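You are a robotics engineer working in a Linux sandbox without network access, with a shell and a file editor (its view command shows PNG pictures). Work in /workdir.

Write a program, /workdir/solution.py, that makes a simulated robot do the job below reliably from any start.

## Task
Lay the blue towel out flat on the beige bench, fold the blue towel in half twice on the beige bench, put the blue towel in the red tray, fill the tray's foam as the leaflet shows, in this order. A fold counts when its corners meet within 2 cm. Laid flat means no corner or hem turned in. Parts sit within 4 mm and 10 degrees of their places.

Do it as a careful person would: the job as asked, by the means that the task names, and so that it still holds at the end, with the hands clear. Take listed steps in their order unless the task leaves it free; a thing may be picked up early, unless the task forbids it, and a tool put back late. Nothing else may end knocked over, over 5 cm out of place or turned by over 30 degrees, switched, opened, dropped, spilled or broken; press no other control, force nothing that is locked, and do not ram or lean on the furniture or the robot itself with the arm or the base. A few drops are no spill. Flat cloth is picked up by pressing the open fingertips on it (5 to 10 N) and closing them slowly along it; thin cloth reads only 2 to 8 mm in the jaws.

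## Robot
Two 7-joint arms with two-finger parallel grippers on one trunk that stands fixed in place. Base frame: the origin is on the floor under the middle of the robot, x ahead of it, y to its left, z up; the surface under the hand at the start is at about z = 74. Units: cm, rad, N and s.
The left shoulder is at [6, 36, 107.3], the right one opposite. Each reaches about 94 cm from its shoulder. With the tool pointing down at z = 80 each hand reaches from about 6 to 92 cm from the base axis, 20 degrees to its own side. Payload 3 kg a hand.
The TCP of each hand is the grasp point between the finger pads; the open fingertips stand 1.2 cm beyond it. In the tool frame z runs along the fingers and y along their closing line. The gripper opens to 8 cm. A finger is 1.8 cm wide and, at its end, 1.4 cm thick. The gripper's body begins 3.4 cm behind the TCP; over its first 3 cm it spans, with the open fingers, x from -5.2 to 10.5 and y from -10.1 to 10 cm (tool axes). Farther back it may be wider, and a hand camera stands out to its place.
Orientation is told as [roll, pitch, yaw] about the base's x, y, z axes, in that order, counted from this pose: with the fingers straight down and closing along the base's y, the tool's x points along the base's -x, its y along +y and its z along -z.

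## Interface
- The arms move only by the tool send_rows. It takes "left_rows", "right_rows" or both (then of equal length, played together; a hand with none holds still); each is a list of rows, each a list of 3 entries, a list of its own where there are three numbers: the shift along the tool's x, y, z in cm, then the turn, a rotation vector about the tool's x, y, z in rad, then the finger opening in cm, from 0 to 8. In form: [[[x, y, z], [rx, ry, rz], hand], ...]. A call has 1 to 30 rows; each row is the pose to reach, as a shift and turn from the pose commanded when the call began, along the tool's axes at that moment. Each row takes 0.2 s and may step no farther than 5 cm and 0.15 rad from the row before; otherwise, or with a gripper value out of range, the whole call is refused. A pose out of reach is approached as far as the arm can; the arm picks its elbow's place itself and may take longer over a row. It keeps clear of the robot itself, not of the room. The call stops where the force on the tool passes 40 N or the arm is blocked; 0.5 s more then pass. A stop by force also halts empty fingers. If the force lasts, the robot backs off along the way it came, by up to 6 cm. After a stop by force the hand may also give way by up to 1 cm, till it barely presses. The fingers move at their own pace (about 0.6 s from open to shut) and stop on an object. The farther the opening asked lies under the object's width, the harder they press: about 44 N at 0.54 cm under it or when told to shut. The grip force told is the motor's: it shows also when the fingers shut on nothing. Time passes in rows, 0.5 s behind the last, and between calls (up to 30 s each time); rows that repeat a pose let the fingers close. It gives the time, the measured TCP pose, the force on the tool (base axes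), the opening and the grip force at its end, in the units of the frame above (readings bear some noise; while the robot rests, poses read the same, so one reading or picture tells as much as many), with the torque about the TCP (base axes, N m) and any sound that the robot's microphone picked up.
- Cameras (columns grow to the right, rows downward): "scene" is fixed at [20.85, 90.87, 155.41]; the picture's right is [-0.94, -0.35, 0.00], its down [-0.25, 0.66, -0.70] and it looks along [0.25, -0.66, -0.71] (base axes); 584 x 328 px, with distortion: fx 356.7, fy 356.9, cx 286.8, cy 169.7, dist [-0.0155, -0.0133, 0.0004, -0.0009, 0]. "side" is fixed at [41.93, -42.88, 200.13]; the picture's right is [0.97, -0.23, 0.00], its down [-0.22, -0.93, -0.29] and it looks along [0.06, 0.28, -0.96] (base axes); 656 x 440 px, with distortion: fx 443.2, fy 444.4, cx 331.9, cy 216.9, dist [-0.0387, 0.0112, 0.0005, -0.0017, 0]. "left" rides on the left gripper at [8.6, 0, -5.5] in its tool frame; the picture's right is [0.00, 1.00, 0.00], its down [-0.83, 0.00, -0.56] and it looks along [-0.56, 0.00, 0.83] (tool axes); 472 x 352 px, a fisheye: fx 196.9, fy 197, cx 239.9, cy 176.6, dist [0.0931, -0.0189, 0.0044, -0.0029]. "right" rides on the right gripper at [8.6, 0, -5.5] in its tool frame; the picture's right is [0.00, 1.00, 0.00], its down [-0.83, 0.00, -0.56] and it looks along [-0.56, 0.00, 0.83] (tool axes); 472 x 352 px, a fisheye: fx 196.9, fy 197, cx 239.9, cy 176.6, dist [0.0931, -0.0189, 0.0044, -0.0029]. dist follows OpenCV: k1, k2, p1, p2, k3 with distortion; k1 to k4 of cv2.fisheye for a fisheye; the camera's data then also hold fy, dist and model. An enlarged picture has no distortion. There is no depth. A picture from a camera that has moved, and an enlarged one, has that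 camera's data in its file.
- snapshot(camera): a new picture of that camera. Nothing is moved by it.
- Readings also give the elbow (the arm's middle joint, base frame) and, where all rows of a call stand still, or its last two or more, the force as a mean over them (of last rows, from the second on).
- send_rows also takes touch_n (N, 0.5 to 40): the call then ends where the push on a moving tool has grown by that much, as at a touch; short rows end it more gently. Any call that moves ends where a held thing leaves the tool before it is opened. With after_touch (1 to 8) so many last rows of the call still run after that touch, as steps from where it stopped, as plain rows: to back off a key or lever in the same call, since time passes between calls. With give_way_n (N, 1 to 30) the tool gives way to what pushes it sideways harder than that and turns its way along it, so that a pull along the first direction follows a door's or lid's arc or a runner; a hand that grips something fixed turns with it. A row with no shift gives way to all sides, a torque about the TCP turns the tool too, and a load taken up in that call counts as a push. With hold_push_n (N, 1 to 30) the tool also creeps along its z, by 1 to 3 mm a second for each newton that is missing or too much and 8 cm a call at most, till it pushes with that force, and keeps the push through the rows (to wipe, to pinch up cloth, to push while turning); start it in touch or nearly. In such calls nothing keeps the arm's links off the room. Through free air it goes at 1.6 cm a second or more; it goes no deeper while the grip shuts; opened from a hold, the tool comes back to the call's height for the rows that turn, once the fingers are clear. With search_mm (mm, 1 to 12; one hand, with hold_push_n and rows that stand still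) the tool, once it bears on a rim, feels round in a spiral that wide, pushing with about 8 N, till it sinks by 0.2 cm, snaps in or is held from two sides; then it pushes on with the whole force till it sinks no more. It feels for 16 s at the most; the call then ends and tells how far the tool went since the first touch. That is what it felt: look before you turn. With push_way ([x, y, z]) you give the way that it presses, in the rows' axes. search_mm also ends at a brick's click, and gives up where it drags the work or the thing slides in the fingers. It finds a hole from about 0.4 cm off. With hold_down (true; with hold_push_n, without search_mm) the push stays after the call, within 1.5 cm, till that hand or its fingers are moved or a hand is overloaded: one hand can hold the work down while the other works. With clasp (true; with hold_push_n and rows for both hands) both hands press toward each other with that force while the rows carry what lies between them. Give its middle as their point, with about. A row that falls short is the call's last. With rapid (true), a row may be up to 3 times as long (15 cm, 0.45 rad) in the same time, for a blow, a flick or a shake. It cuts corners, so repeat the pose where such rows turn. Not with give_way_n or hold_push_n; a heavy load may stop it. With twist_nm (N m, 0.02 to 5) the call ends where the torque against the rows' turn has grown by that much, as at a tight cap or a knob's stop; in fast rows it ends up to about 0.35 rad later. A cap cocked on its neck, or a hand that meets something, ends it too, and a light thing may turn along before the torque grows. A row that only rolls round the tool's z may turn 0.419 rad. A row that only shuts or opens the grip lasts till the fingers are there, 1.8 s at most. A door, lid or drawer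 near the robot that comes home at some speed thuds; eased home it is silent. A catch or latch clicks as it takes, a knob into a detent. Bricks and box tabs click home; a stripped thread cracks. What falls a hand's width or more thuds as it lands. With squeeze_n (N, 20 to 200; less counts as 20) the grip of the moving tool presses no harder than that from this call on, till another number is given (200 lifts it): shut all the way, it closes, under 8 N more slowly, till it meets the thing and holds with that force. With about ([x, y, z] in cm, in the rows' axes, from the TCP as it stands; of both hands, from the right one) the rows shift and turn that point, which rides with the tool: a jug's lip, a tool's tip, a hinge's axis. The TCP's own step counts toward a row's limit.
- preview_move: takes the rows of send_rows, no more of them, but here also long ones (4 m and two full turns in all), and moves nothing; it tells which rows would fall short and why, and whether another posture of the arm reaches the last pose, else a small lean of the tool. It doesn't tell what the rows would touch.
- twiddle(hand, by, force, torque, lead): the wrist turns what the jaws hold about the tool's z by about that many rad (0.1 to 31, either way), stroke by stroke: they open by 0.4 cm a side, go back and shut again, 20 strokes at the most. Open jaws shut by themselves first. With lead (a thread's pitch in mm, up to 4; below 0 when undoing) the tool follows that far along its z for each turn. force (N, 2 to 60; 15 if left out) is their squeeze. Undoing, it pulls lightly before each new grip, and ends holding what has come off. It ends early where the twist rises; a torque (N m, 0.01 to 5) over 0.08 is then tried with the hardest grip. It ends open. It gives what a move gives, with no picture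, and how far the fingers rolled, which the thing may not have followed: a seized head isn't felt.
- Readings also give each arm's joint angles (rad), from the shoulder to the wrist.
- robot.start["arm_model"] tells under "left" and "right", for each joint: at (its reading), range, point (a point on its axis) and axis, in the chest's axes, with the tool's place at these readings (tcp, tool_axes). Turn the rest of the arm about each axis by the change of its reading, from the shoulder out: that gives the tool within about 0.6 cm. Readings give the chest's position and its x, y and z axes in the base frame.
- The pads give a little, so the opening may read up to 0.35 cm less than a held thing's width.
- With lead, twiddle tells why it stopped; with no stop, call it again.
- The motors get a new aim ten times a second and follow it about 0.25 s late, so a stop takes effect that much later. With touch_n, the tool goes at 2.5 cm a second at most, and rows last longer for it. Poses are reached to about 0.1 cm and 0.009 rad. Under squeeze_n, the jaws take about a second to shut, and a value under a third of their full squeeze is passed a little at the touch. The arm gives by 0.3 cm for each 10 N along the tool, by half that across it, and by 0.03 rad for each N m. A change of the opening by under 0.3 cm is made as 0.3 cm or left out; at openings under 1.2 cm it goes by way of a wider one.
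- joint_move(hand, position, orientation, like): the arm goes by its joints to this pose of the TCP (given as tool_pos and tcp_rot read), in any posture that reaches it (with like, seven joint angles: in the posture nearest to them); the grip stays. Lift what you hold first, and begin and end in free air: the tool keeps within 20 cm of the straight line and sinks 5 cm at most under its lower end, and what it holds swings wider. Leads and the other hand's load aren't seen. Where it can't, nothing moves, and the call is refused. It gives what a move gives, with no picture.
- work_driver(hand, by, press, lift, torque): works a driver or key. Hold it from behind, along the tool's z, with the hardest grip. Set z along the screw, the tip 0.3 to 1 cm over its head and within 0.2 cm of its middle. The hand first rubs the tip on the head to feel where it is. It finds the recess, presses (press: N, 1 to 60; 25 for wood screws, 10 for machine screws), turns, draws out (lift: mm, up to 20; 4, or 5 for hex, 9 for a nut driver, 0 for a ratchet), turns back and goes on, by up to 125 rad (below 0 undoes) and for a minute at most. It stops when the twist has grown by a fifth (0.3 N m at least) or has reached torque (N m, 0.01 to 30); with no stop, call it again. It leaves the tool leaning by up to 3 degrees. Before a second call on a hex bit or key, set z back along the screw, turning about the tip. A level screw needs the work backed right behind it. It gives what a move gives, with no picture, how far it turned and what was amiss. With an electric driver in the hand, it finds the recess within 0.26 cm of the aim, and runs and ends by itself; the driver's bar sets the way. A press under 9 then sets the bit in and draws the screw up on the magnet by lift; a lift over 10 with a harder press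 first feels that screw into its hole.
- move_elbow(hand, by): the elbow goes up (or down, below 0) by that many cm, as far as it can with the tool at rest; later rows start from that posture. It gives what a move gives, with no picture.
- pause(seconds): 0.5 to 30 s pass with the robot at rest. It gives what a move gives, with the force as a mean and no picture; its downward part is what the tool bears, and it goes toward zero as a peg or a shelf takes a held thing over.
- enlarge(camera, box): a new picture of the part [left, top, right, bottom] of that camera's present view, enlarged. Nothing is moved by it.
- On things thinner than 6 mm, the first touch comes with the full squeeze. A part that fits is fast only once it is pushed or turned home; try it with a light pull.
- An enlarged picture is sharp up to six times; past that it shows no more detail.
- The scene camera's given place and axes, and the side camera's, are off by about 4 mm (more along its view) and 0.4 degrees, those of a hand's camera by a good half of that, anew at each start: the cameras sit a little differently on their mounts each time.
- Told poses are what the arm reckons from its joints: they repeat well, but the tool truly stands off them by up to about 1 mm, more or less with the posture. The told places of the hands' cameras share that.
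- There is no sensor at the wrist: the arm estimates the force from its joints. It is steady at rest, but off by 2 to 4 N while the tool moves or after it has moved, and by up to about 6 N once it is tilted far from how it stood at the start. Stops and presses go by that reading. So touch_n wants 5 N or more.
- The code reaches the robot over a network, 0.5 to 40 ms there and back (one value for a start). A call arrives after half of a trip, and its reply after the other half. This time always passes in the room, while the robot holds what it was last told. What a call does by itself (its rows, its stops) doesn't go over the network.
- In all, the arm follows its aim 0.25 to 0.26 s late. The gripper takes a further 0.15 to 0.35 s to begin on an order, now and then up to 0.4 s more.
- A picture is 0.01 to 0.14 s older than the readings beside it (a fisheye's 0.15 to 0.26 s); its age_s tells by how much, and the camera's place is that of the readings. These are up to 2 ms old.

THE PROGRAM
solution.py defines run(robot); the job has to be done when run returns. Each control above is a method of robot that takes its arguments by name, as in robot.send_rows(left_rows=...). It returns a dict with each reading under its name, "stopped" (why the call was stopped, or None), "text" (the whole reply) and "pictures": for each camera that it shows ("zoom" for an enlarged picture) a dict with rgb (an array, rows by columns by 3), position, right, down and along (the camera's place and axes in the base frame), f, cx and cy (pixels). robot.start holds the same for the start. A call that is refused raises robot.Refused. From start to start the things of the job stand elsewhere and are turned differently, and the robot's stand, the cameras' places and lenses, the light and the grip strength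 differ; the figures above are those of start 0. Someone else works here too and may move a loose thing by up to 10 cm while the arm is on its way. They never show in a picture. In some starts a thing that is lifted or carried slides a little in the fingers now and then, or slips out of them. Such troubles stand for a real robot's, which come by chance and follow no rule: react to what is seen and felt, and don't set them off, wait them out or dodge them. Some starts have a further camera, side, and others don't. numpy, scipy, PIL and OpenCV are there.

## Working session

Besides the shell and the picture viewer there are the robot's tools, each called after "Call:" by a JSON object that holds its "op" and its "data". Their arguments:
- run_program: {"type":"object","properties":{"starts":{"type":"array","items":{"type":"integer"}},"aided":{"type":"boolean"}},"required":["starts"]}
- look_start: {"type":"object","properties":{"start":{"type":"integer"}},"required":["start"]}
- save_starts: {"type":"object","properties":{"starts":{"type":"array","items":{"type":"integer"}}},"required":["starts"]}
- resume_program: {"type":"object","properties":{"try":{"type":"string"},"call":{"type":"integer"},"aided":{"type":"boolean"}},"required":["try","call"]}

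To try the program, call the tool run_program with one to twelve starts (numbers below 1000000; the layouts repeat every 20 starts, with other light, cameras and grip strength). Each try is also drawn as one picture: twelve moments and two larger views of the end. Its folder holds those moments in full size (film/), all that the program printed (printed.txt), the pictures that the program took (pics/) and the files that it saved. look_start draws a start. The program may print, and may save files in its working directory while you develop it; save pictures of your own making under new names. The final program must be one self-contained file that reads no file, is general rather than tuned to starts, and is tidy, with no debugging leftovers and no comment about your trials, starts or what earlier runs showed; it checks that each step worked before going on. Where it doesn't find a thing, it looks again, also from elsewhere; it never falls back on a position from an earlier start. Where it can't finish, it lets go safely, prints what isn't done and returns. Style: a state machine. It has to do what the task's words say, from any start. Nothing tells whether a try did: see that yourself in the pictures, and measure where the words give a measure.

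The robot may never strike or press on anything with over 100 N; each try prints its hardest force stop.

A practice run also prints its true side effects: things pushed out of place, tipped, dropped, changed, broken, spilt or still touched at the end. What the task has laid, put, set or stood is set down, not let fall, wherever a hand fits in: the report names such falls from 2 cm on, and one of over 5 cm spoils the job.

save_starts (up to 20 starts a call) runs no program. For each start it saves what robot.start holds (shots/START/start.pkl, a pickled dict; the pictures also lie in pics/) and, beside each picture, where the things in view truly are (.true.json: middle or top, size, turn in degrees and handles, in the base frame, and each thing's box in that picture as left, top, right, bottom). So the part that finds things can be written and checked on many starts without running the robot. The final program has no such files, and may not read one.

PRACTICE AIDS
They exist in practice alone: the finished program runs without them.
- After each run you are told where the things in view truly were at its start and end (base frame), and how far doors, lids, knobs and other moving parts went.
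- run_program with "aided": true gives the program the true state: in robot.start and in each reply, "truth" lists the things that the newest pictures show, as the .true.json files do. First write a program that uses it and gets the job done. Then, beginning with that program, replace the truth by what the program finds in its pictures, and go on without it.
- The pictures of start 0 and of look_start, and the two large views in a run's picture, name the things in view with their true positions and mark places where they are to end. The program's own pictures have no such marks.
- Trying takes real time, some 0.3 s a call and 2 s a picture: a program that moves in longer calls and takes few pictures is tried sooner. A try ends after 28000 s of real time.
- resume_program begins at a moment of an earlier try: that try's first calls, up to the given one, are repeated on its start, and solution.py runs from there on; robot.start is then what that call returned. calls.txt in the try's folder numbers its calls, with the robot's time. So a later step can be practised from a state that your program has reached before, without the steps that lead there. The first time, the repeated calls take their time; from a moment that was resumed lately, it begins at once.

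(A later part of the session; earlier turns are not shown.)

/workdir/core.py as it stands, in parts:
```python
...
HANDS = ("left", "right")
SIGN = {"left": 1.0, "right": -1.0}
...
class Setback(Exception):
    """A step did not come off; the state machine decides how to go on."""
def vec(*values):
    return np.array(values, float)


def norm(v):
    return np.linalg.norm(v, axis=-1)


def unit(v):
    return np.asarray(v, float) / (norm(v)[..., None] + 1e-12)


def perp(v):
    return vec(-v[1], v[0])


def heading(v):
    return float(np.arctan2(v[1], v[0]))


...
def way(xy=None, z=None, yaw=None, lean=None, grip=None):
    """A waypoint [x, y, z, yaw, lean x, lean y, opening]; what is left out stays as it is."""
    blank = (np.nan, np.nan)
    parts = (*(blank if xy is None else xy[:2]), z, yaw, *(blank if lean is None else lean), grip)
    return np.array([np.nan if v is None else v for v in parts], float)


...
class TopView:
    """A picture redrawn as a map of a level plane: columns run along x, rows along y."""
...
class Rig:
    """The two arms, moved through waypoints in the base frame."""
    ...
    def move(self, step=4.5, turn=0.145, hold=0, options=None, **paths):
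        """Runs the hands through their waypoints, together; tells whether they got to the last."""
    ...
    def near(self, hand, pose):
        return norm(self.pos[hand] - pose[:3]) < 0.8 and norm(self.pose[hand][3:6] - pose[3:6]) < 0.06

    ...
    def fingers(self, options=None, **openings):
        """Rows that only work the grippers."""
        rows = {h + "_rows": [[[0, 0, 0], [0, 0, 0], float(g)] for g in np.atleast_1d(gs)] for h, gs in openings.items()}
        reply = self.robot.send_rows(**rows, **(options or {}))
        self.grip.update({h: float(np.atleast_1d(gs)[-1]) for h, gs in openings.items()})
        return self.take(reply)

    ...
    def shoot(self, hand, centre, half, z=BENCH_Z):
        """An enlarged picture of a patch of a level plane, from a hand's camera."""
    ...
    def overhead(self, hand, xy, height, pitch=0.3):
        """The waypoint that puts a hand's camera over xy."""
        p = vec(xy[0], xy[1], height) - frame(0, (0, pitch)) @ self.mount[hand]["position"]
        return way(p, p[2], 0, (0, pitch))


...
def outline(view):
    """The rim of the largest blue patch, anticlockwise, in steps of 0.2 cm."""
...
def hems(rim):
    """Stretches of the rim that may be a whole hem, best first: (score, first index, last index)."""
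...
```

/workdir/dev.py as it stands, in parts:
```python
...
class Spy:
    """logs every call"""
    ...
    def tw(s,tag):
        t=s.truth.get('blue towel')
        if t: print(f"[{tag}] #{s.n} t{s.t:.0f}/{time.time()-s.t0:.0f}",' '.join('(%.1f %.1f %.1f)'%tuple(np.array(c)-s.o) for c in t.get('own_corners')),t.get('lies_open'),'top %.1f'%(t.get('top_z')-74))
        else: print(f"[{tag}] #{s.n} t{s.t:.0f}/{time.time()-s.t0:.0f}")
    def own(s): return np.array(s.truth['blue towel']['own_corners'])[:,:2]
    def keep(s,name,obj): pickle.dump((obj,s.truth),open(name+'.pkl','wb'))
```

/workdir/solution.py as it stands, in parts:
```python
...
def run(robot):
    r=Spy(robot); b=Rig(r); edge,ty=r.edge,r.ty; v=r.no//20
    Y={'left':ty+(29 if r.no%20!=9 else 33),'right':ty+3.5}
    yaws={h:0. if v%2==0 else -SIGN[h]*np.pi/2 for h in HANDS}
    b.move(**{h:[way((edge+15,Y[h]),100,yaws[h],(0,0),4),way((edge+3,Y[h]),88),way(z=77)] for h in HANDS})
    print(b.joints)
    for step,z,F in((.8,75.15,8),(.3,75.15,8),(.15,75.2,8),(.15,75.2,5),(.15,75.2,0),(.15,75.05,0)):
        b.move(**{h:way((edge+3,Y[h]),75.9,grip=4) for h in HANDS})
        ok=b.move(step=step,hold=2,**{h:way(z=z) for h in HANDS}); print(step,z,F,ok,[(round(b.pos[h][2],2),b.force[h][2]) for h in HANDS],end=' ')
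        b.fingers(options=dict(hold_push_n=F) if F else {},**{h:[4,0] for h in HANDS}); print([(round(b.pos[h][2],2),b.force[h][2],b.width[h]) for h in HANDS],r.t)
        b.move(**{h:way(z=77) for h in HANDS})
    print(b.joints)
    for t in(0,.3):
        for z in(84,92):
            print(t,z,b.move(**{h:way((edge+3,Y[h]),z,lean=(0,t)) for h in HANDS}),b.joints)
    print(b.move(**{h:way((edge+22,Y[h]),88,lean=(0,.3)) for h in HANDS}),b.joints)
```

Call:
{"op": "run_program", "data": {"starts": [8,28,13,33]}}

```text
start 8: the program ran to its end; ended at 40 s after 30 calls; force stops 10, the hardest at 45 N; side effects: none; picture: runs/011_start8/film.png
truly, at the start (base frame, cm): blue towel middle [43.5, 6.3, 76.0], its own corners [[47.1, 6.8, 74.1], [49.3, -2.7, 75.6], [46.4, -5.5, 75.5], [37.9, 15.0, 74.1]], 28% lying open; beige bench top [49.8, 8.0, 74.0], turned -90.0 degrees; red tray top [53.0, -24.0, 74.4], turned -90.0 degrees; grease tin middle [42.5, 43.2, 75.8], turned -168.0 degrees; oil bottle middle [43.5, 56.2, 78.3], turned -16.0 degrees; threadlock bottle middle [67.5, 16.1, 77.5], turned 57.0 degrees; bit case middle [31.1, 48.2, 76.1], turned -6.0 degrees; earplug case middle [50.9, 28.1, 76.0], turned 152.0 degrees; air coupling middle [45.6, 33.9, 76.1], turned 69.0 degrees; leaflet middle [64.6, 47.0, 88.3], turned -91.0 degrees; red tray middle [46.5, -24.0, 75.5], turned -90.0 degrees
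truly, at the end (base frame, cm): blue towel middle [43.5, 6.3, 76.0], its own corners [[47.1, 6.8, 74.1], [49.3, -2.7, 75.6], [46.4, -5.5, 75.5], [37.9, 15.0, 74.1]], 28% lying open; beige bench top [49.8, 8.0, 74.0], turned -90.0 degrees; red tray top [53.0, -24.1, 74.4], turned -90.0 degrees; grease tin middle [42.5, 43.2, 75.8], turned -168.0 degrees; oil bottle middle [43.5, 56.2, 78.3], turned -16.0 degrees; threadlock bottle middle [67.5, 16.1, 77.5], turned 57.0 degrees; bit case middle [31.1, 48.2, 76.1], turned -6.0 degrees; earplug case middle [50.9, 28.1, 76.0], turned 152.0 degrees; air coupling middle [45.6, 33.9, 76.1], turned 69.0 degrees; red tray middle [46.5, -24.2, 75.5], turned -90.0 degrees; leaflet middle [64.6, 47.0, 88.3], turned -91.0 degrees

start 28: the program ran to its end; ended at 41 s after 30 calls; force stops 9, the hardest at 45 N; side effects: none; picture: runs/011_start28/film.png
truly, at the start (base frame, cm): blue towel middle [43.5, 6.3, 76.0], its own corners [[47.1, 6.8, 74.1], [49.3, -2.7, 75.6], [46.4, -5.5, 75.5], [37.9, 15.0, 74.1]], 28% lying open; beige bench top [49.7, 8.0, 74.0], turned -90.0 degrees; red tray top [53.0, -24.0, 74.4], turned -90.0 degrees; grease tin middle [42.5, 43.2, 75.8], turned -168.0 degrees; oil bottle middle [43.5, 56.2, 78.3], turned -16.0 degrees; threadlock bottle middle [67.5, 16.1, 77.5], turned 57.0 degrees; bit case middle [31.1, 48.2, 76.1], turned -6.0 degrees; earplug case middle [50.9, 28.1, 76.0], turned 152.0 degrees; air coupling middle [45.6, 33.9, 76.1], turned 69.0 degrees; leaflet middle [64.6, 47.0, 88.3], turned -91.0 degrees; red tray middle [46.5, -24.0, 75.5], turned -90.0 degrees
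truly, at the end (base frame, cm): blue towel middle [43.5, 6.3, 76.0], its own corners [[47.1, 6.8, 74.1], [49.3, -2.7, 75.6], [46.4, -5.5, 75.5], [37.9, 15.0, 74.1]], 28% lying open; beige bench top [49.7, 8.0, 74.0], turned -90.0 degrees; red tray top [53.0, -24.0, 74.4], turned -90.0 degrees; grease tin middle [42.5, 43.2, 75.8], turned -168.0 degrees; oil bottle middle [43.5, 56.2, 78.3], turned -16.0 degrees; threadlock bottle middle [67.5, 16.1, 77.5], turned 57.0 degrees; bit case middle [31.1, 48.2, 76.1], turned -6.0 degrees; earplug case middle [50.9, 28.1, 76.0], turned 152.0 degrees; air coupling middle [45.6, 33.9, 76.1], turned 69.0 degrees; red tray middle [46.5, -24.0, 75.5], turned -90.0 degrees; leaflet middle [64.6, 47.0, 88.3], turned -91.0 degrees

start 13: the program ran to its end; ended at 40 s after 30 calls; force stops 5, the hardest at 40 N; side effects: none; picture: runs/011_start13/film.png
truly, at the start (base frame, cm): blue towel middle [61.5, -11.7, 75.9], its own corners [[65.2, -10.1, 74.1], [70.9, -15.6, 75.6], [65.6, -23.0, 75.1], [52.7, -3.4, 74.1]], 31% lying open; beige bench top [59.7, -7.0, 74.0], turned -90.0 degrees; red tray top [63.0, -39.0, 74.4], turned -90.0 degrees; grease tin middle [50.2, 22.5, 75.8], turned 7.0 degrees; oil bottle middle [42.0, 32.1, 78.3], turned -12.0 degrees; threadlock bottle middle [61.6, 21.7, 77.5], turned 20.0 degrees; bit case middle [49.5, 34.5, 76.1], turned -66.0 degrees; earplug case middle [62.0, 33.5, 76.0], turned 24.0 degrees; air coupling middle [41.5, 38.9, 76.1], turned 105.0 degrees; leaflet middle [75.8, 31.4, 88.3], turned -94.0 degrees; red tray middle [56.5, -39.0, 75.5], turned -90.0 degrees
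truly, at the end (base frame, cm): blue towel middle [61.5, -11.7, 75.9], its own corners [[65.2, -10.1, 74.1], [70.9, -15.6, 75.6], [65.6, -23.0, 75.1], [52.7, -3.4, 74.1]], 31% lying open; beige bench top [59.7, -7.0, 74.0], turned -90.0 degrees; red tray top [63.0, -39.2, 74.4], turned -90.0 degrees; grease tin middle [50.2, 22.5, 75.8], turned 7.0 degrees; oil bottle middle [42.0, 32.1, 78.3], turned -12.0 degrees; threadlock bottle middle [61.6, 21.7, 77.5], turned 20.0 degrees; bit case middle [49.5, 34.5, 76.1], turned -66.0 degrees; earplug case middle [62.0, 33.5, 76.0], turned 24.0 degrees; air coupling middle [41.5, 38.9, 76.1], turned 105.0 degrees; red tray middle [56.5, -39.2, 75.5], turned -90.0 degrees; leaflet middle [75.8, 31.4, 88.3], turned -94.0 degrees

start 33: the program ran to its end; ended at 45 s after 30 calls; force stops 6, the hardest at 40 N; side effects: none; picture: runs/011_start33/film.png
truly, at the start (base frame, cm): blue towel middle [61.5, -11.7, 75.9], its own corners [[65.2, -10.1, 74.1], [70.9, -15.6, 75.6], [65.6, -23.0, 75.1], [52.7, -3.4, 74.1]], 31% lying open; beige bench top [59.7, -7.0, 74.0], turned -90.0 degrees; red tray top [63.0, -39.0, 74.4], turned -90.0 degrees; grease tin middle [50.2, 22.5, 75.8], turned 7.0 degrees; oil bottle middle [42.0, 32.1, 78.3], turned -12.0 degrees; threadlock bottle middle [61.6, 21.7, 77.5], turned 20.0 degrees; bit case middle [49.5, 34.5, 76.1], turned -66.0 degrees; earplug case middle [62.0, 33.5, 76.0], turned 24.0 degrees; air coupling middle [41.5, 38.9, 76.1], turned 105.0 degrees; leaflet middle [75.8, 31.4, 88.3], turned -94.0 degrees; red tray middle [56.5, -39.0, 75.5], turned -90.0 degrees
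truly, at the end (base frame, cm): blue towel middle [61.5, -11.7, 75.9], its own corners [[65.2, -10.1, 74.1], [70.9, -15.6, 75.6], [65.6, -23.0, 75.1], [52.7, -3.4, 74.1]], 31% lying open; beige bench top [59.7, -7.0, 74.0], turned -90.0 degrees; red tray top [63.0, -39.0, 74.4], turned -90.0 degrees; grease tin middle [50.2, 22.5, 75.8], turned 7.0 degrees; oil bottle middle [42.0, 32.1, 78.3], turned -12.0 degrees; threadlock bottle middle [61.6, 21.7, 77.5], turned 20.0 degrees; bit case middle [49.5, 34.5, 76.1], turned -66.0 degrees; earplug case middle [62.0, 33.5, 76.0], turned 24.0 degrees; air coupling middle [41.5, 38.9, 76.1], turned 105.0 degrees; red tray middle [56.5, -39.0, 75.5], turned -90.0 degrees; leaflet middle [75.8, 31.4, 88.3], turned -94.0 degrees
```

```bash
cd /workdir; for s in 8 28 13 33; do echo == $s; sed "s/array//g;s/'left': //;s/'right': //" runs/011_start$s/log.txt; done
```

```text
== 8
{([ 0.54,  0.23, -0.03,  2.92, -0.75, -0.01,  1.26]), ([ 0.59,  0.28,  0.14,  2.79, -0.51,  0.08,  1.24])}
  !!2 stopped in row 1 (right hand):  limit at 40 N
0.8 75.15 8 True [(75.2, 1.13), (75.67, 13.65)]   !!4 stopped in row 2 (left hand):  limit at 40 N
[(75.37, 13.33, 0.0), (75.66, 10.49, 0.0)] 6.9
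  !!5 stopped in row 1 (left hand):  limit at 45 N
  !!6 stopped in row 1 (left hand):  limit at 40 N
  !!7 stopped in row 3 (left hand):  limit at 40 N
0.3 75.15 8 False [(75.25, -2.3), (75.5, -0.6)]   !!8 stopped in row 1 (left hand):  limit at 40 N
[(75.27, 0.8, 3.6), (75.33, -1.2, 4.0)] 10.2
  !!9 stopped in row 1 (left hand):  limit at 40 N
0.15 75.2 8 True [(75.24, 1.2), (75.47, 10.48)]   !!12 stopped in row 2 (left hand):  limit at 40 N
[(75.3, 11.24, 3.65), (75.44, 8.56, 0.0)] 15.3
0.15 75.2 5 True [(75.23, 1.32), (75.46, 6.23)]   !!16 stopped in row 2 (left hand):  limit at 40 N
[(75.21, 4.64, 0.0), (75.26, 2.92, 0.0)] 21.3
0.15 75.2 0 True [(75.22, 0.66), (75.4, 5.9)] [(75.22, -0.88, 0.0), (75.25, 3.33, 0.0)] 26.8
0.15 75.05 0 True [(75.2, 6.39), (75.3, 7.29)]   !!24 stopped in row 2 (left hand):  limit at 40 N
[(75.22, 8.91, 2.09), (75.26, 7.34, 0.0)] 32.2
{([ 0.53,  0.23, -0.03,  2.92, -0.78, -0.01,  1.28]), ([ 0.61,  0.28,  0.14,  2.78, -0.49,  0.12,  1.23])}
0 84 True {([ 0.2 , -0.16,  0.61,  3.02,  0.34,  0.27,  0.48]), ([ 0.4 , -0.02,  0.48,  2.86,  0.03,  0.3 ,  0.83])}
0 92 True {([ 0.3 , -0.55,  0.51,  3.  ,  0.41,  0.67,  0.42]), ([ 0.47, -0.34,  0.44,  2.85,  0.25,  0.61,  0.68])}
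0.3 84 True {([ 0.21, -0.08,  0.46,  2.86,  0.38,  0.62,  0.33]), ([0.44, 0.04, 0.36, 2.71, 0.35, 0.62, 0.49])}
0.3 92 True {([ 0.23, -0.38,  0.42,  2.84,  0.4 ,  0.94,  0.33]), ([ 0.44, -0.21,  0.36,  2.7 ,  0.37,  0.89,  0.51])}
True {([0.08, 0.21, 0.33, 2.32, 0.06, 0.9 , 0.37]), ([0.3 , 0.29, 0.23, 2.2 , 0.11, 0.93, 0.45])}
== 28
{([ 0.68,  0.22, -0.05,  2.96, -0.25, -0.04, -0.68]), ([ 0.64,  0.28,  0.11,  2.8 , -0.47,  0.07, -0.35])}
  !!3 stopped in row 3 (left hand):  limit at 40 N
0.8 75.15 8 False [(75.27, 8.64), (75.27, 0.81)]   !!4 stopped in row 2 (left hand):  limit at 40 N
[(75.27, 6.28, 1.9), (75.25, 4.18, 0.0)] 7.2
0.3 75.15 8 True [(75.23, 0.77), (75.23, 6.99)]   !!8 stopped in row 2 (left hand):  limit at 45 N
[(75.33, 7.49, 0.0), (75.25, 7.21, 0.0)] 12.3
0.15 75.2 8 True [(75.23, 0.87), (75.22, 2.08)]   !!12 stopped in row 2 (right hand):  limit at 40 N
[(75.33, 6.24, 0.0), (75.24, 7.25, 1.03)] 18.1
  !!13 stopped in row 1 (left hand):  limit at 40 N
0.15 75.2 5 True [(75.23, 0.55), (75.24, 0.46)]   !!16 stopped in row 2 (left hand):  limit at 40 N
[(75.28, 9.36, 1.68), (75.25, 2.49, 0.0)] 23.0
0.15 75.2 0 True [(75.25, 0.35), (75.23, 2.29)]   !!20 stopped in row 2 (right hand):  limit at 40 N
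[(75.26, 0.35, 0.0), (75.23, 6.01, 0.0)] 28.6
  !!21 stopped in row 1 (right hand):  limit at 40 N
0.15 75.05 0 True [(75.25, 6.34), (75.22, 6.99)]   !!24 stopped in row 2 (right hand):  limit at 40 N
[(75.33, 6.58, 0.0), (75.24, 7.54, 0.0)] 33.8
{([ 0.68,  0.22, -0.05,  2.96, -0.27, -0.04, -0.67]), ([ 0.6 ,  0.28,  0.14,  2.8 , -0.49,  0.08, -0.34])}
0 84 True {([ 0.45, -0.15,  0.31,  3.03,  0.18,  0.26, -0.99]), ([ 0.31, -0.02,  0.56,  2.86,  0.05,  0.3 , -0.74])}
0 92 True {([ 0.5 , -0.51,  0.26,  3.01,  0.21,  0.64, -1.01]), ([ 0.41, -0.34,  0.51,  2.85,  0.29,  0.62, -0.91])}
0.3 84 True {([ 0.51, -0.07,  0.15,  2.86,  0.34,  0.62, -1.22]), ([ 0.37,  0.04,  0.44,  2.72,  0.33,  0.62, -1.05])}
0.3 92 True {([ 0.49, -0.35,  0.14,  2.85,  0.28,  0.91, -1.15]), ([ 0.38, -0.22,  0.42,  2.7 ,  0.39,  0.9 , -1.07])}
True {([ 0.36,  0.21,  0.04,  2.31,  0.13,  0.91, -1.26]), ([ 0.24,  0.3 ,  0.29,  2.2 ,  0.08,  0.93, -1.1 ])}
== 13
{([ 0.55,  0.45,  0.2 ,  2.43, -0.31,  0.29,  1.04]), ([ 0.23,  0.27,  0.05,  2.82, -0.26,  0.05,  0.54])}
  !!2 stopped in row 1 (right hand):  limit at 40 N
0.8 75.15 8 True [(75.24, 2.02), (75.7, 21.26)]   !!4 stopped in row 2 (left hand):  limit at 40 N
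[(75.22, 7.05, 0.0), (75.36, 8.69, 0.0)] 6.8
0.3 75.15 8 True [(75.23, 3.32), (75.52, 11.14)]   !!8 stopped in row 2 (left hand):  limit at 40 N
[(75.25, 8.31, 0.0), (75.25, 5.98, 0.0)] 11.4
0.15 75.2 8 True [(75.25, 1.56), (75.51, 8.37)] [(75.22, 6.96, 0.0), (75.27, 5.04, 0.0)] 16.7
0.15 75.2 5 True [(75.23, 2.49), (75.5, 7.73)]   !!16 stopped in row 2 (left hand):  limit at 40 N
[(75.28, 6.55, 1.08), (75.35, 4.39, 0.0)] 21.9
0.15 75.2 0 True [(75.25, 1.94), (75.51, 7.06)] [(75.25, 1.75, 0.0), (75.25, 5.56, 0.0)] 27.5
0.15 75.05 0 True [(75.21, 6.43), (75.38, 8.21)]   !!24 stopped in row 2 (right hand):  limit at 40 N
[(75.21, 6.21, 0.0), (75.27, 7.95, 0.0)] 32.9
{([ 0.57,  0.45,  0.19,  2.43, -0.3 ,  0.28,  1.03]), ([ 0.32,  0.27, -0.02,  2.82, -0.26,  0.07,  0.56])}
0 84 True {([ 0.48,  0.24,  0.3 ,  2.48, -0.17,  0.44,  0.93]), ([ 0.15, -0.03,  0.2 ,  2.88,  0.03,  0.29,  0.33])}
0 92 True {([ 0.45,  0.04,  0.36,  2.46, -0.02,  0.64,  0.82]), ([ 0.19, -0.33,  0.19,  2.87,  0.1 ,  0.6 ,  0.27])}
0.3 84 True {([0.39, 0.32, 0.36, 2.32, 0.14, 0.75, 0.63]), ([0.17, 0.05, 0.15, 2.69, 0.13, 0.69, 0.2 ])}
0.3 92 True {([0.37, 0.14, 0.38, 2.3 , 0.19, 0.94, 0.62]), ([ 0.17, -0.18,  0.15,  2.67,  0.14,  0.94,  0.2 ])}
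True {([0.33, 0.61, 0.25, 1.69, 0.01, 1.12, 0.55]), ([0.12, 0.38, 0.1 , 2.04, 0.03, 1.02, 0.18])}
== 33
{([ 0.51,  0.45,  0.24,  2.43, -0.36,  0.29, -0.5 ]), ([ 0.3 ,  0.26,  0.01,  2.83, -0.13,  0.05, -1.12])}
0.8 75.15 8 True [(75.25, 3.46), (75.23, 5.87)]   !!4 stopped in row 2 (right hand):  limit at 40 N
[(75.27, 5.23, 0.0), (75.24, 9.43, 1.34)] 7.7
0.3 75.15 8 True [(75.23, 3.21), (75.22, 4.21)]   !!8 stopped in row 2 (left hand):  limit at 40 N
[(75.27, 9.01, 2.02), (75.28, 7.71, 0.0)] 12.8
  !!9 stopped in row 1 (right hand):  limit at 40 N
0.15 75.2 8 True [(75.24, -0.4), (75.32, 2.36)]   !!12 stopped in row 2 (left hand):  limit at 40 N
[(75.28, 8.14, 0.46), (75.28, 3.05, 0.0)] 17.9
0.15 75.2 5 True [(75.26, 3.08), (75.23, 1.8)]   !!16 stopped in row 2 (right hand):  limit at 40 N
[(75.25, 4.33, 0.0), (75.24, 3.56, 0.36)] 23.8
0.15 75.2 0 True [(75.25, 0.69), (75.22, 1.74)] [(75.25, -0.24, 0.0), (75.22, -0.01, 0.0)] 29.9
0.15 75.05 0 True [(75.23, 4.54), (75.22, 8.28)]   !!24 stopped in row 2 (right hand):  limit at 40 N
[(75.23, 5.01, 0.0), (75.23, 10.45, 1.55)] 35.4
{([ 0.5 ,  0.45,  0.25,  2.43, -0.37,  0.29, -0.49]), ([ 0.27,  0.27,  0.03,  2.83, -0.17,  0.05, -1.09])}
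0 84 True {([ 0.39,  0.26,  0.39,  2.47, -0.22,  0.44, -0.61]), ([ 0.16, -0.03,  0.2 ,  2.88,  0.02,  0.29, -1.23])}
0 92 True {([ 0.34,  0.04,  0.47,  2.46, -0.03,  0.65, -0.74]), ([ 0.19, -0.33,  0.18,  2.86,  0.1 ,  0.6 , -1.29])}
0.3 84 True {([ 0.29,  0.34,  0.46,  2.32,  0.08,  0.74, -0.9 ]), ([ 0.18,  0.05,  0.14,  2.69,  0.13,  0.69, -1.36])}
0.3 92 True {([ 0.25,  0.15,  0.5 ,  2.3 ,  0.16,  0.94, -0.94]), ([ 0.18, -0.18,  0.13,  2.67,  0.14,  0.94, -1.36])}
True {([ 0.24,  0.62,  0.36,  1.69, -0.05,  1.11, -0.98]), ([ 0.13,  0.38,  0.09,  2.04,  0.04,  1.02, -1.38])}
```

```bash
cd /workdir; cat > solution.py <<'E'
import sys
sys.path.insert(0,'/workdir')
from core import *
from dev import Spy
L=33.2
STY={'side':(0.,(1.7,1.3),4.),'side2':(0.,(3.4,1.3),4.),'perp':(np.pi/2,(1.8,1.5),4.),'diag':(np.pi/4,(1.6,1.6),4.4)}
VAR=[dict(zl=75.3,f='side',t0=0,t1=0,z=76.8,f2='perp'),dict(zl=75.6,f='side',t0=0,t1=.45,z=76.8,f2='par'),dict(zl=75.3,f='perp',t0=0,t1=0,z=79,f2='perp'),
     dict(zl=75.6,f='side2',t0=0,t1=.3,z=77.5,f2='par'),dict(zl=75.3,f='diag',t0=0,t1=0,z=78,f2='perp'),dict(zl=75.6,f='perp',t0=0,t1=.3,z=81,f2='par')]
def run(robot):
    try: go(Spy(robot))
    except Setback as e: print('ABORT',e)
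def go(r):
    b=Rig(r); v=VAR[r.no//20%6]; print(v)
    edge,ty=r.edge,r.ty; yc=ty+20
    def mv(**k):
        if not b.move(**k): raise Setback('move')
    def view(c,half=19,z=116,tag=''):
        up=lambda h:way(z=max(90,b.pos[h][2]))
        mv(hold=1,left=[up('left'),way((max(46,edge+10),yc+30),108,0,(0,0),8)],right=[up('right'),b.overhead('right',(c[0]-2,c[1]),z)])
        s=b.shoot('right',c,half); r.tw(tag); r.keep(tag,s); return outline(TopView(s,c,half+3,74.3))
    def corner(P,i,s):
        N=len(P); h=unit(P[(i+s*22)%N]-P[(i+s*3)%N]); return P[i],h,perp(h)*s
    def plan(hand,c,h,n,sty):
        a,(u,w),g=STY[sty]; line=h*np.cos(a)+n*np.sin(a)
        return c+h*u+n*w,heading(n)-SIGN[hand]*a,line*np.cos(a)**2,g
    def pinch(T,lean=(0,0)):
        mv(**{h:[way(p,max(84,b.pos[h][2]-16),y,lean,g),way(z=77),way(z=75.9)] for h,(p,y,l,g) in T.items()})
        b.move(step=.25,hold=1,**{h:way(z=75.15+abs(lean[1])*.5) for h in T})
        print('   pressed',[(round(b.pos[h][2],2),b.force[h][2]) for h in T],end='')
        b.move(hold=3,options=dict(hold_push_n=8),**{h:[way(p+l*g/2*k/6,grip=g*(1-k/6)) for k in range(1,7)] for h,(p,y,l,g) in T.items()})
        print(' shut',[(b.width[h],round(b.pos[h][2],2)) for h in T],end='')
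        if max(b.width[h] for h in T)>.5: b.fingers(**{h:0 for h in T}); print(' again',[b.width[h] for h in T],end='')
        b.move(step=1.5,**{h:way(z=78.5) for h in T}); print(' lifted',[b.width[h] for h in T])
        if min(b.width[h] for h in T)<.12: raise Setback('miss')
    def two(x,z,W,yaws=None,t=0.):
        return {h:way((x,yc+SIGN[h]*W/2),z,yaws[h] if yaws else None,(0,t)) for h in HANDS}
    def path(*ws,**k): return mv(left=[w['left'] for w in ws],right=[w['right'] for w in ws],**k)
    def stretch(x,z,W,t=0.):
        path(two(x,z,W,t=t),hold=2); f0=b.force['right'][1]-b.force['left'][1]
        for k in range(8):
            W+=.6; path(two(x,z,W,t=t),hold=1); f=b.force['right'][1]-b.force['left'][1]-f0
            if f>4.5: break
        print('   W %.1f f %.1f'%(W,f)); return W-.6
    c=r.truth['blue towel']['centre']; P=view(c,16,112,'heap'); sc,i,j=hems(P)[0]
    pinch({'left':plan('left',*corner(P,i,1),'perp'),'right':plan('right',*corner(P,j,-1),'perp')})
    yaws={h:-SIGN[h]*np.pi/2 for h in HANDS}
    mv(**{h:way(z=86) for h in HANDS}); path(two(edge+24,109,25,yaws))
    W=stretch(edge+24,109,26.4)
    path(two(edge+38,106,W),hold=3)
    xe=edge+5.5
    path(two(edge+37,103,W),two(edge+31,99,W),two(xe+5,79,W),two(xe,76.2,W),step=2.5)
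    b.move(step=.3,**{h:way(z=v['zl']) for h in HANDS}); b.shoot('left',b.pos['left'],6); r.tw('laid')
    b.move(hold=2,**{h:[way(b.pos[h][:2]-vec(2.2*k/5,0),v['zl'],grip=4.4*k/5) for k in range(1,6)] for h in HANDS})
    mid=vec(edge+18,yc); P=view(mid,tag='flat')
    # fold 1
    C=r.own(); N=len(P); i,j=[int(norm(P-C[k]).argmin()) for k in(3,2)]; sty=v['f']
    pinch({'left':plan('left',*corner(P,i,1),sty),'right':plan('right',*corner(P,j,-1),sty)},(0,v['t0']))
    W=b.pos['left'][1]-b.pos['right'][1]; print('W',W); yaws={h:-SIGN[h]*STY[sty][0] for h in HANDS}
    path(two(edge+4,82,W-1.2,yaws),step=2.5); W=stretch(edge+4,82,W-1.2)
    path(two(edge+4.5,92,W,t=v['t1']/2),step=2.5,hold=1)
    r.keep('mid',(r.snapshot(camera='left')['pictures'],r.snapshot(camera='right')['pictures'])); r.tw('up')
    C=r.own(); off={'side':1.0,'side2':1.0,'diag':2.3,'perp':3.0}[sty]+max(0,v['z']-77)*.3; xl,xr=C[0][0]-off,C[1][0]-off; yc=(C[0][1]+C[1][1])/2; xf=(xl+xr)/2; R=L/2-off
    ws=[two(xf-R+R*np.cos(a)*.97,75.4+(R-1.3)*np.sin(a),W,t=v['t1']) for a in np.radians([70,50,32,18]) if 75.4+(R-1.3)*np.sin(a)>v['z']+1]
    e=two(xf,v['z'],W,t=v['t1']); e['left'][0]=xl; e['right'][0]=xr
    path(*ws,e,step=2.5); b.shoot('left',b.pos['left'],6); r.tw('down')
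    b.move(hold=2,**{h:[way(b.pos[h][:2]+vec(0,SIGN[h]*(sty[:4]=='side')*k*.3),grip=k*1.1) for k in range(1,5)] for h in HANDS})
    mv(**{h:way(b.pos[h][:2]+vec(1,0),83) for h in HANDS})
    P=view(vec(edge+17,yc),z=112,tag='fold1'); print('strip',P.min(0)-r.o[:2],P.max(0)-r.o[:2])
    # fold 2
    xm=(P[:,0].min()+P[:,0].max())/2; near=P[np.abs(P[:,0]-xm)<1.5]; y0,y1=near[:,1].min(),near[:,1].max()
    if v['f2']=='perp': T=(vec(xm,max(y0+2.4,ty+5)),0.,vec(0,0),4.4); off=3.8
    else: T=(vec(xm,y0+1.5),np.pi/2,vec(0,0),4.4); off=1.2
    pinch({'right':T}); R=(y1-y0)/2-off; ym=(y0+y1)/2; t1=0 if v['f2']=='perp' else -.5
    mv(step=2.5,right=[way((xm,ym-R*np.cos(a)),75.8+(R-1)*np.sin(a)) for a in np.radians([25,45,70,90])]); b.shoot('right',b.pos['right'],10,82); r.tw('up2')
    mv(step=2.5,right=[way((xm,ym-R*np.cos(a)),75.8+(R-1)*np.sin(a),lean=(t1,0)) for a in np.radians([110,135,155])]+[way((xm,ym+R),78.5)]); b.shoot('right',b.pos['right'],10); r.tw('down2')
    b.fingers(right=6)
    P=view(vec(xm,ym+8),13,105,tag='fold2')
E
```

```text
(no output)
```

Call:
{"op": "run_program", "data": {"starts": [13,33,53,73,93,113], "aided": true}}

```text
start 13: the program ran to its end; ended at 86 s after 54 calls; force stops 1, the hardest at 40 N; side effects: none; picture: runs/012_start13/film.png
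truly, at the start (base frame, cm): blue towel middle [61.5, -11.7, 75.9], its own corners [[65.2, -10.1, 74.1], [70.9, -15.6, 75.6], [65.6, -23.0, 75.1], [52.7, -3.4, 74.1]], 31% lying open; beige bench top [59.7, -7.0, 74.0], turned -90.0 degrees; red tray top [63.0, -39.0, 74.4], turned -90.0 degrees; grease tin middle [50.2, 22.5, 75.8], turned 7.0 degrees; oil bottle middle [42.0, 32.1, 78.3], turned -12.0 degrees; threadlock bottle middle [61.6, 21.7, 77.5], turned 20.0 degrees; bit case middle [49.5, 34.5, 76.1], turned -66.0 degrees; earplug case middle [62.0, 33.5, 76.0], turned 24.0 degrees; air coupling middle [41.5, 38.9, 76.1], turned 105.0 degrees; leaflet middle [75.8, 31.4, 88.3], turned -94.0 degrees; red tray middle [56.5, -39.0, 75.5], turned -90.0 degrees
truly, at the end (base frame, cm): blue towel middle [58.5, -0.7, 75.0], its own corners [[62.1, 9.4, 74.1], [62.0, -7.4, 75.2], [64.7, 4.0, 74.8], [60.9, 7.4, 74.8]], 25% lying open; beige bench top [59.7, -7.0, 74.0], turned -90.0 degrees; red tray top [63.0, -39.0, 74.4], turned -90.0 degrees; grease tin middle [50.2, 22.5, 75.8], turned 7.0 degrees; oil bottle middle [42.0, 32.1, 78.3], turned -12.0 degrees; threadlock bottle middle [61.6, 21.7, 77.5], turned 20.0 degrees; bit case middle [49.5, 34.5, 76.1], turned -66.0 degrees; earplug case middle [62.0, 33.5, 76.0], turned 24.0 degrees; air coupling middle [41.5, 38.9, 76.1], turned 105.0 degrees; leaflet middle [75.8, 31.4, 88.3], turned -94.0 degrees

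start 33: the program ran to its end; ended at 87 s after 52 calls; force stops 1, the hardest at 40 N; side effects: none; picture: runs/012_start33/film.png
truly, at the start (base frame, cm): blue towel middle [61.5, -11.7, 75.9], its own corners [[65.2, -10.1, 74.1], [70.9, -15.6, 75.6], [65.6, -23.0, 75.1], [52.7, -3.4, 74.1]], 31% lying open; beige bench top [59.7, -7.0, 74.0], turned -90.0 degrees; red tray top [63.0, -39.0, 74.4], turned -90.0 degrees; grease tin middle [50.2, 22.5, 75.8], turned 7.0 degrees; oil bottle middle [42.0, 32.1, 78.3], turned -12.0 degrees; threadlock bottle middle [61.6, 21.7, 77.5], turned 20.0 degrees; bit case middle [49.5, 34.5, 76.1], turned -66.0 degrees; earplug case middle [62.0, 33.5, 76.0], turned 24.0 degrees; air coupling middle [41.5, 38.9, 76.1], turned 105.0 degrees; leaflet middle [75.8, 31.4, 88.3], turned -94.0 degrees; red tray middle [56.5, -39.0, 75.5], turned -90.0 degrees
truly, at the end (base frame, cm): blue towel middle [58.6, 2.3, 75.4], its own corners [[61.0, 10.7, 74.1], [64.1, -3.9, 74.1], [59.3, 5.5, 77.8], [56.8, 8.3, 74.4]], 23% lying open; beige bench top [59.7, -7.0, 74.0], turned -90.0 degrees; red tray top [63.0, -39.0, 74.4], turned -90.0 degrees; grease tin middle [50.2, 22.5, 75.8], turned 7.0 degrees; oil bottle middle [42.0, 32.1, 78.3], turned -12.0 degrees; threadlock bottle middle [61.6, 21.7, 77.5], turned 20.0 degrees; bit case middle [49.5, 34.5, 76.1], turned -66.0 degrees; earplug case middle [62.0, 33.5, 76.0], turned 24.0 degrees; air coupling middle [41.5, 38.9, 76.1], turned 105.0 degrees; leaflet middle [75.8, 31.4, 88.3], turned -94.0 degrees

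start 53: the program ran to its end; ended at 87 s after 51 calls; force stops 0; side effects: none; picture: runs/012_start53/film.png
truly, at the start (base frame, cm): blue towel middle [61.5, -11.7, 75.9], its own corners [[65.2, -10.1, 74.1], [70.9, -15.6, 75.6], [65.6, -23.0, 75.1], [52.7, -3.4, 74.1]], 31% lying open; beige bench top [59.7, -7.0, 74.0], turned -90.0 degrees; red tray top [63.0, -39.0, 74.4], turned -90.0 degrees; grease tin middle [50.2, 22.5, 75.8], turned 7.0 degrees; oil bottle middle [42.0, 32.1, 78.3], turned -12.0 degrees; threadlock bottle middle [61.6, 21.7, 77.5], turned 20.0 degrees; bit case middle [49.5, 34.5, 76.1], turned -66.0 degrees; earplug case middle [62.0, 33.5, 76.0], turned 24.0 degrees; air coupling middle [41.5, 38.9, 76.1], turned 105.0 degrees; leaflet middle [75.8, 31.4, 88.3], turned -94.0 degrees; red tray middle [56.5, -39.0, 75.5], turned -90.0 degrees
truly, at the end (base frame, cm): blue towel middle [54.8, -0.5, 74.8], its own corners [[60.8, 9.2, 74.1], [62.4, -8.8, 74.2], [56.7, 11.4, 74.1], [59.3, 7.8, 74.8]], 27% lying open; beige bench top [59.7, -7.0, 74.0], turned -90.0 degrees; red tray top [63.0, -39.0, 74.4], turned -90.0 degrees; grease tin middle [50.2, 22.5, 75.8], turned 7.0 degrees; oil bottle middle [42.0, 32.1, 78.3], turned -12.0 degrees; threadlock bottle middle [61.6, 21.7, 77.5], turned 20.0 degrees; bit case middle [49.5, 34.5, 76.1], turned -66.0 degrees; earplug case middle [62.0, 33.5, 76.0], turned 24.0 degrees; air coupling middle [41.5, 38.9, 76.1], turned 105.0 degrees; leaflet middle [75.8, 31.4, 88.3], turned -94.0 degrees

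start 73: the program ran to its end; ended at 75 s after 44 calls; force stops 0; side effects: none; picture: runs/012_start73/film.png
truly, at the start (base frame, cm): blue towel middle [61.5, -11.7, 75.9], its own corners [[65.2, -10.1, 74.1], [70.9, -15.6, 75.6], [65.6, -23.0, 75.1], [52.7, -3.4, 74.1]], 31% lying open; beige bench top [59.7, -7.0, 74.0], turned -90.0 degrees; red tray top [63.0, -39.0, 74.4], turned -90.0 degrees; grease tin middle [50.2, 22.5, 75.8], turned 7.0 degrees; oil bottle middle [42.0, 32.1, 78.3], turned -12.0 degrees; threadlock bottle middle [61.6, 21.7, 77.5], turned 20.0 degrees; bit case middle [49.5, 34.5, 76.1], turned -66.0 degrees; earplug case middle [62.0, 33.5, 76.0], turned 24.0 degrees; air coupling middle [41.5, 38.9, 76.1], turned 105.0 degrees; leaflet middle [75.8, 31.4, 88.3], turned -94.0 degrees; red tray middle [56.5, -39.0, 75.5], turned -90.0 degrees
truly, at the end (base frame, cm): blue towel middle [57.6, -0.1, 75.2], its own corners [[60.6, 9.1, 74.1], [63.1, -8.0, 74.1], [57.6, 9.6, 75.7], [55.4, 3.5, 74.3]], 25% lying open; beige bench top [59.7, -7.0, 74.0], turned -90.0 degrees; red tray top [63.0, -39.0, 74.4], turned -90.0 degrees; grease tin middle [50.2, 22.5, 75.8], turned 7.0 degrees; oil bottle middle [42.0, 32.1, 78.3], turned -12.0 degrees; threadlock bottle middle [61.6, 21.7, 77.5], turned 20.0 degrees; bit case middle [49.5, 34.5, 76.1], turned -66.0 degrees; earplug case middle [62.0, 33.5, 76.0], turned 24.0 degrees; air coupling middle [41.5, 38.9, 76.1], turned 105.0 degrees; leaflet middle [75.8, 31.4, 88.3], turned -94.0 degrees

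start 93: the program ran to its end; ended at 49 s after 23 calls; force stops 2, the hardest at 40 N; side effects: shift towel is still touched; picture: runs/012_start93/film.png
truly, at the start (base frame, cm): blue towel middle [61.5, -11.7, 75.9], its own corners [[65.2, -10.1, 74.1], [70.9, -15.6, 75.6], [65.6, -23.0, 75.1], [52.7, -3.4, 74.1]], 31% lying open; beige bench top [59.7, -7.0, 74.0], turned -90.0 degrees; red tray top [63.0, -39.0, 74.4], turned -90.0 degrees; grease tin middle [50.2, 22.5, 75.8], turned 7.0 degrees; oil bottle middle [42.0, 32.1, 78.3], turned -12.0 degrees; threadlock bottle middle [61.6, 21.7, 77.5], turned 20.0 degrees; bit case middle [49.5, 34.5, 76.1], turned -66.0 degrees; earplug case middle [62.0, 33.5, 76.0], turned 24.0 degrees; air coupling middle [41.5, 38.9, 76.1], turned 105.0 degrees; leaflet middle [75.8, 31.4, 88.3], turned -94.0 degrees; red tray middle [56.5, -39.0, 75.5], turned -90.0 degrees
truly, at the end (base frame, cm): blue towel middle [55.6, -6.0, 74.5], its own corners [[70.2, 11.6, 74.6], [70.1, -21.0, 74.1], [40.3, -23.3, 78.5], [38.4, 8.9, 74.1]], 93% lying open; beige bench top [59.7, -7.0, 74.0], turned -90.0 degrees; red tray top [63.0, -39.0, 74.4], turned -90.0 degrees; grease tin middle [50.2, 22.5, 75.8], turned 7.0 degrees; oil bottle middle [42.0, 32.1, 78.3], turned -12.0 degrees; threadlock bottle middle [61.6, 21.7, 77.5], turned 20.0 degrees; bit case middle [49.5, 34.5, 76.1], turned -66.0 degrees; earplug case middle [62.0, 33.5, 76.0], turned 24.0 degrees; air coupling middle [41.5, 38.9, 76.1], turned 105.0 degrees; red tray middle [56.5, -39.0, 75.5], turned -90.0 degrees; leaflet middle [75.8, 31.4, 88.3], turned -94.0 degrees

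start 113: the program ran to its end; ended at 93 s after 51 calls; force stops 0; side effects: none; picture: runs/012_start113/film.png
truly, at the start (base frame, cm): blue towel middle [61.5, -11.6, 75.9], its own corners [[65.2, -10.1, 74.1], [70.9, -15.6, 75.6], [65.6, -23.0, 75.1], [52.7, -3.4, 74.1]], 31% lying open; beige bench top [59.7, -7.0, 74.0], turned -90.0 degrees; red tray top [63.0, -39.0, 74.4], turned -90.0 degrees; grease tin middle [50.2, 22.5, 75.8], turned 7.0 degrees; oil bottle middle [42.0, 32.1, 78.3], turned -12.0 degrees; threadlock bottle middle [61.6, 21.7, 77.5], turned 20.0 degrees; bit case middle [49.5, 34.5, 76.1], turned -66.0 degrees; earplug case middle [62.0, 33.6, 76.0], turned 24.0 degrees; air coupling middle [41.5, 38.9, 76.1], turned 105.0 degrees; red tray middle [56.5, -39.0, 75.5], turned -90.0 degrees; leaflet middle [75.8, 31.4, 88.3], turned -94.0 degrees
truly, at the end (base frame, cm): blue towel middle [54.0, -0.4, 75.1], its own corners [[60.4, 10.7, 74.1], [62.4, -17.5, 76.2], [53.9, 11.7, 77.7], [55.3, 11.6, 74.3]], 33% lying open; beige bench top [59.7, -7.0, 74.0], turned -90.0 degrees; red tray top [63.0, -39.0, 74.4], turned -90.0 degrees; grease tin middle [50.2, 22.5, 75.8], turned 7.0 degrees; oil bottle middle [42.0, 32.1, 78.3], turned -12.0 degrees; threadlock bottle middle [61.6, 21.7, 77.5], turned 20.0 degrees; bit case middle [49.5, 34.5, 76.1], turned -66.0 degrees; earplug case middle [62.0, 33.6, 76.0], turned 24.0 degrees; air coupling middle [41.5, 38.9, 76.1], turned 105.0 degrees; leaflet middle [75.8, 31.4, 88.3], turned -94.0 degrees
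```

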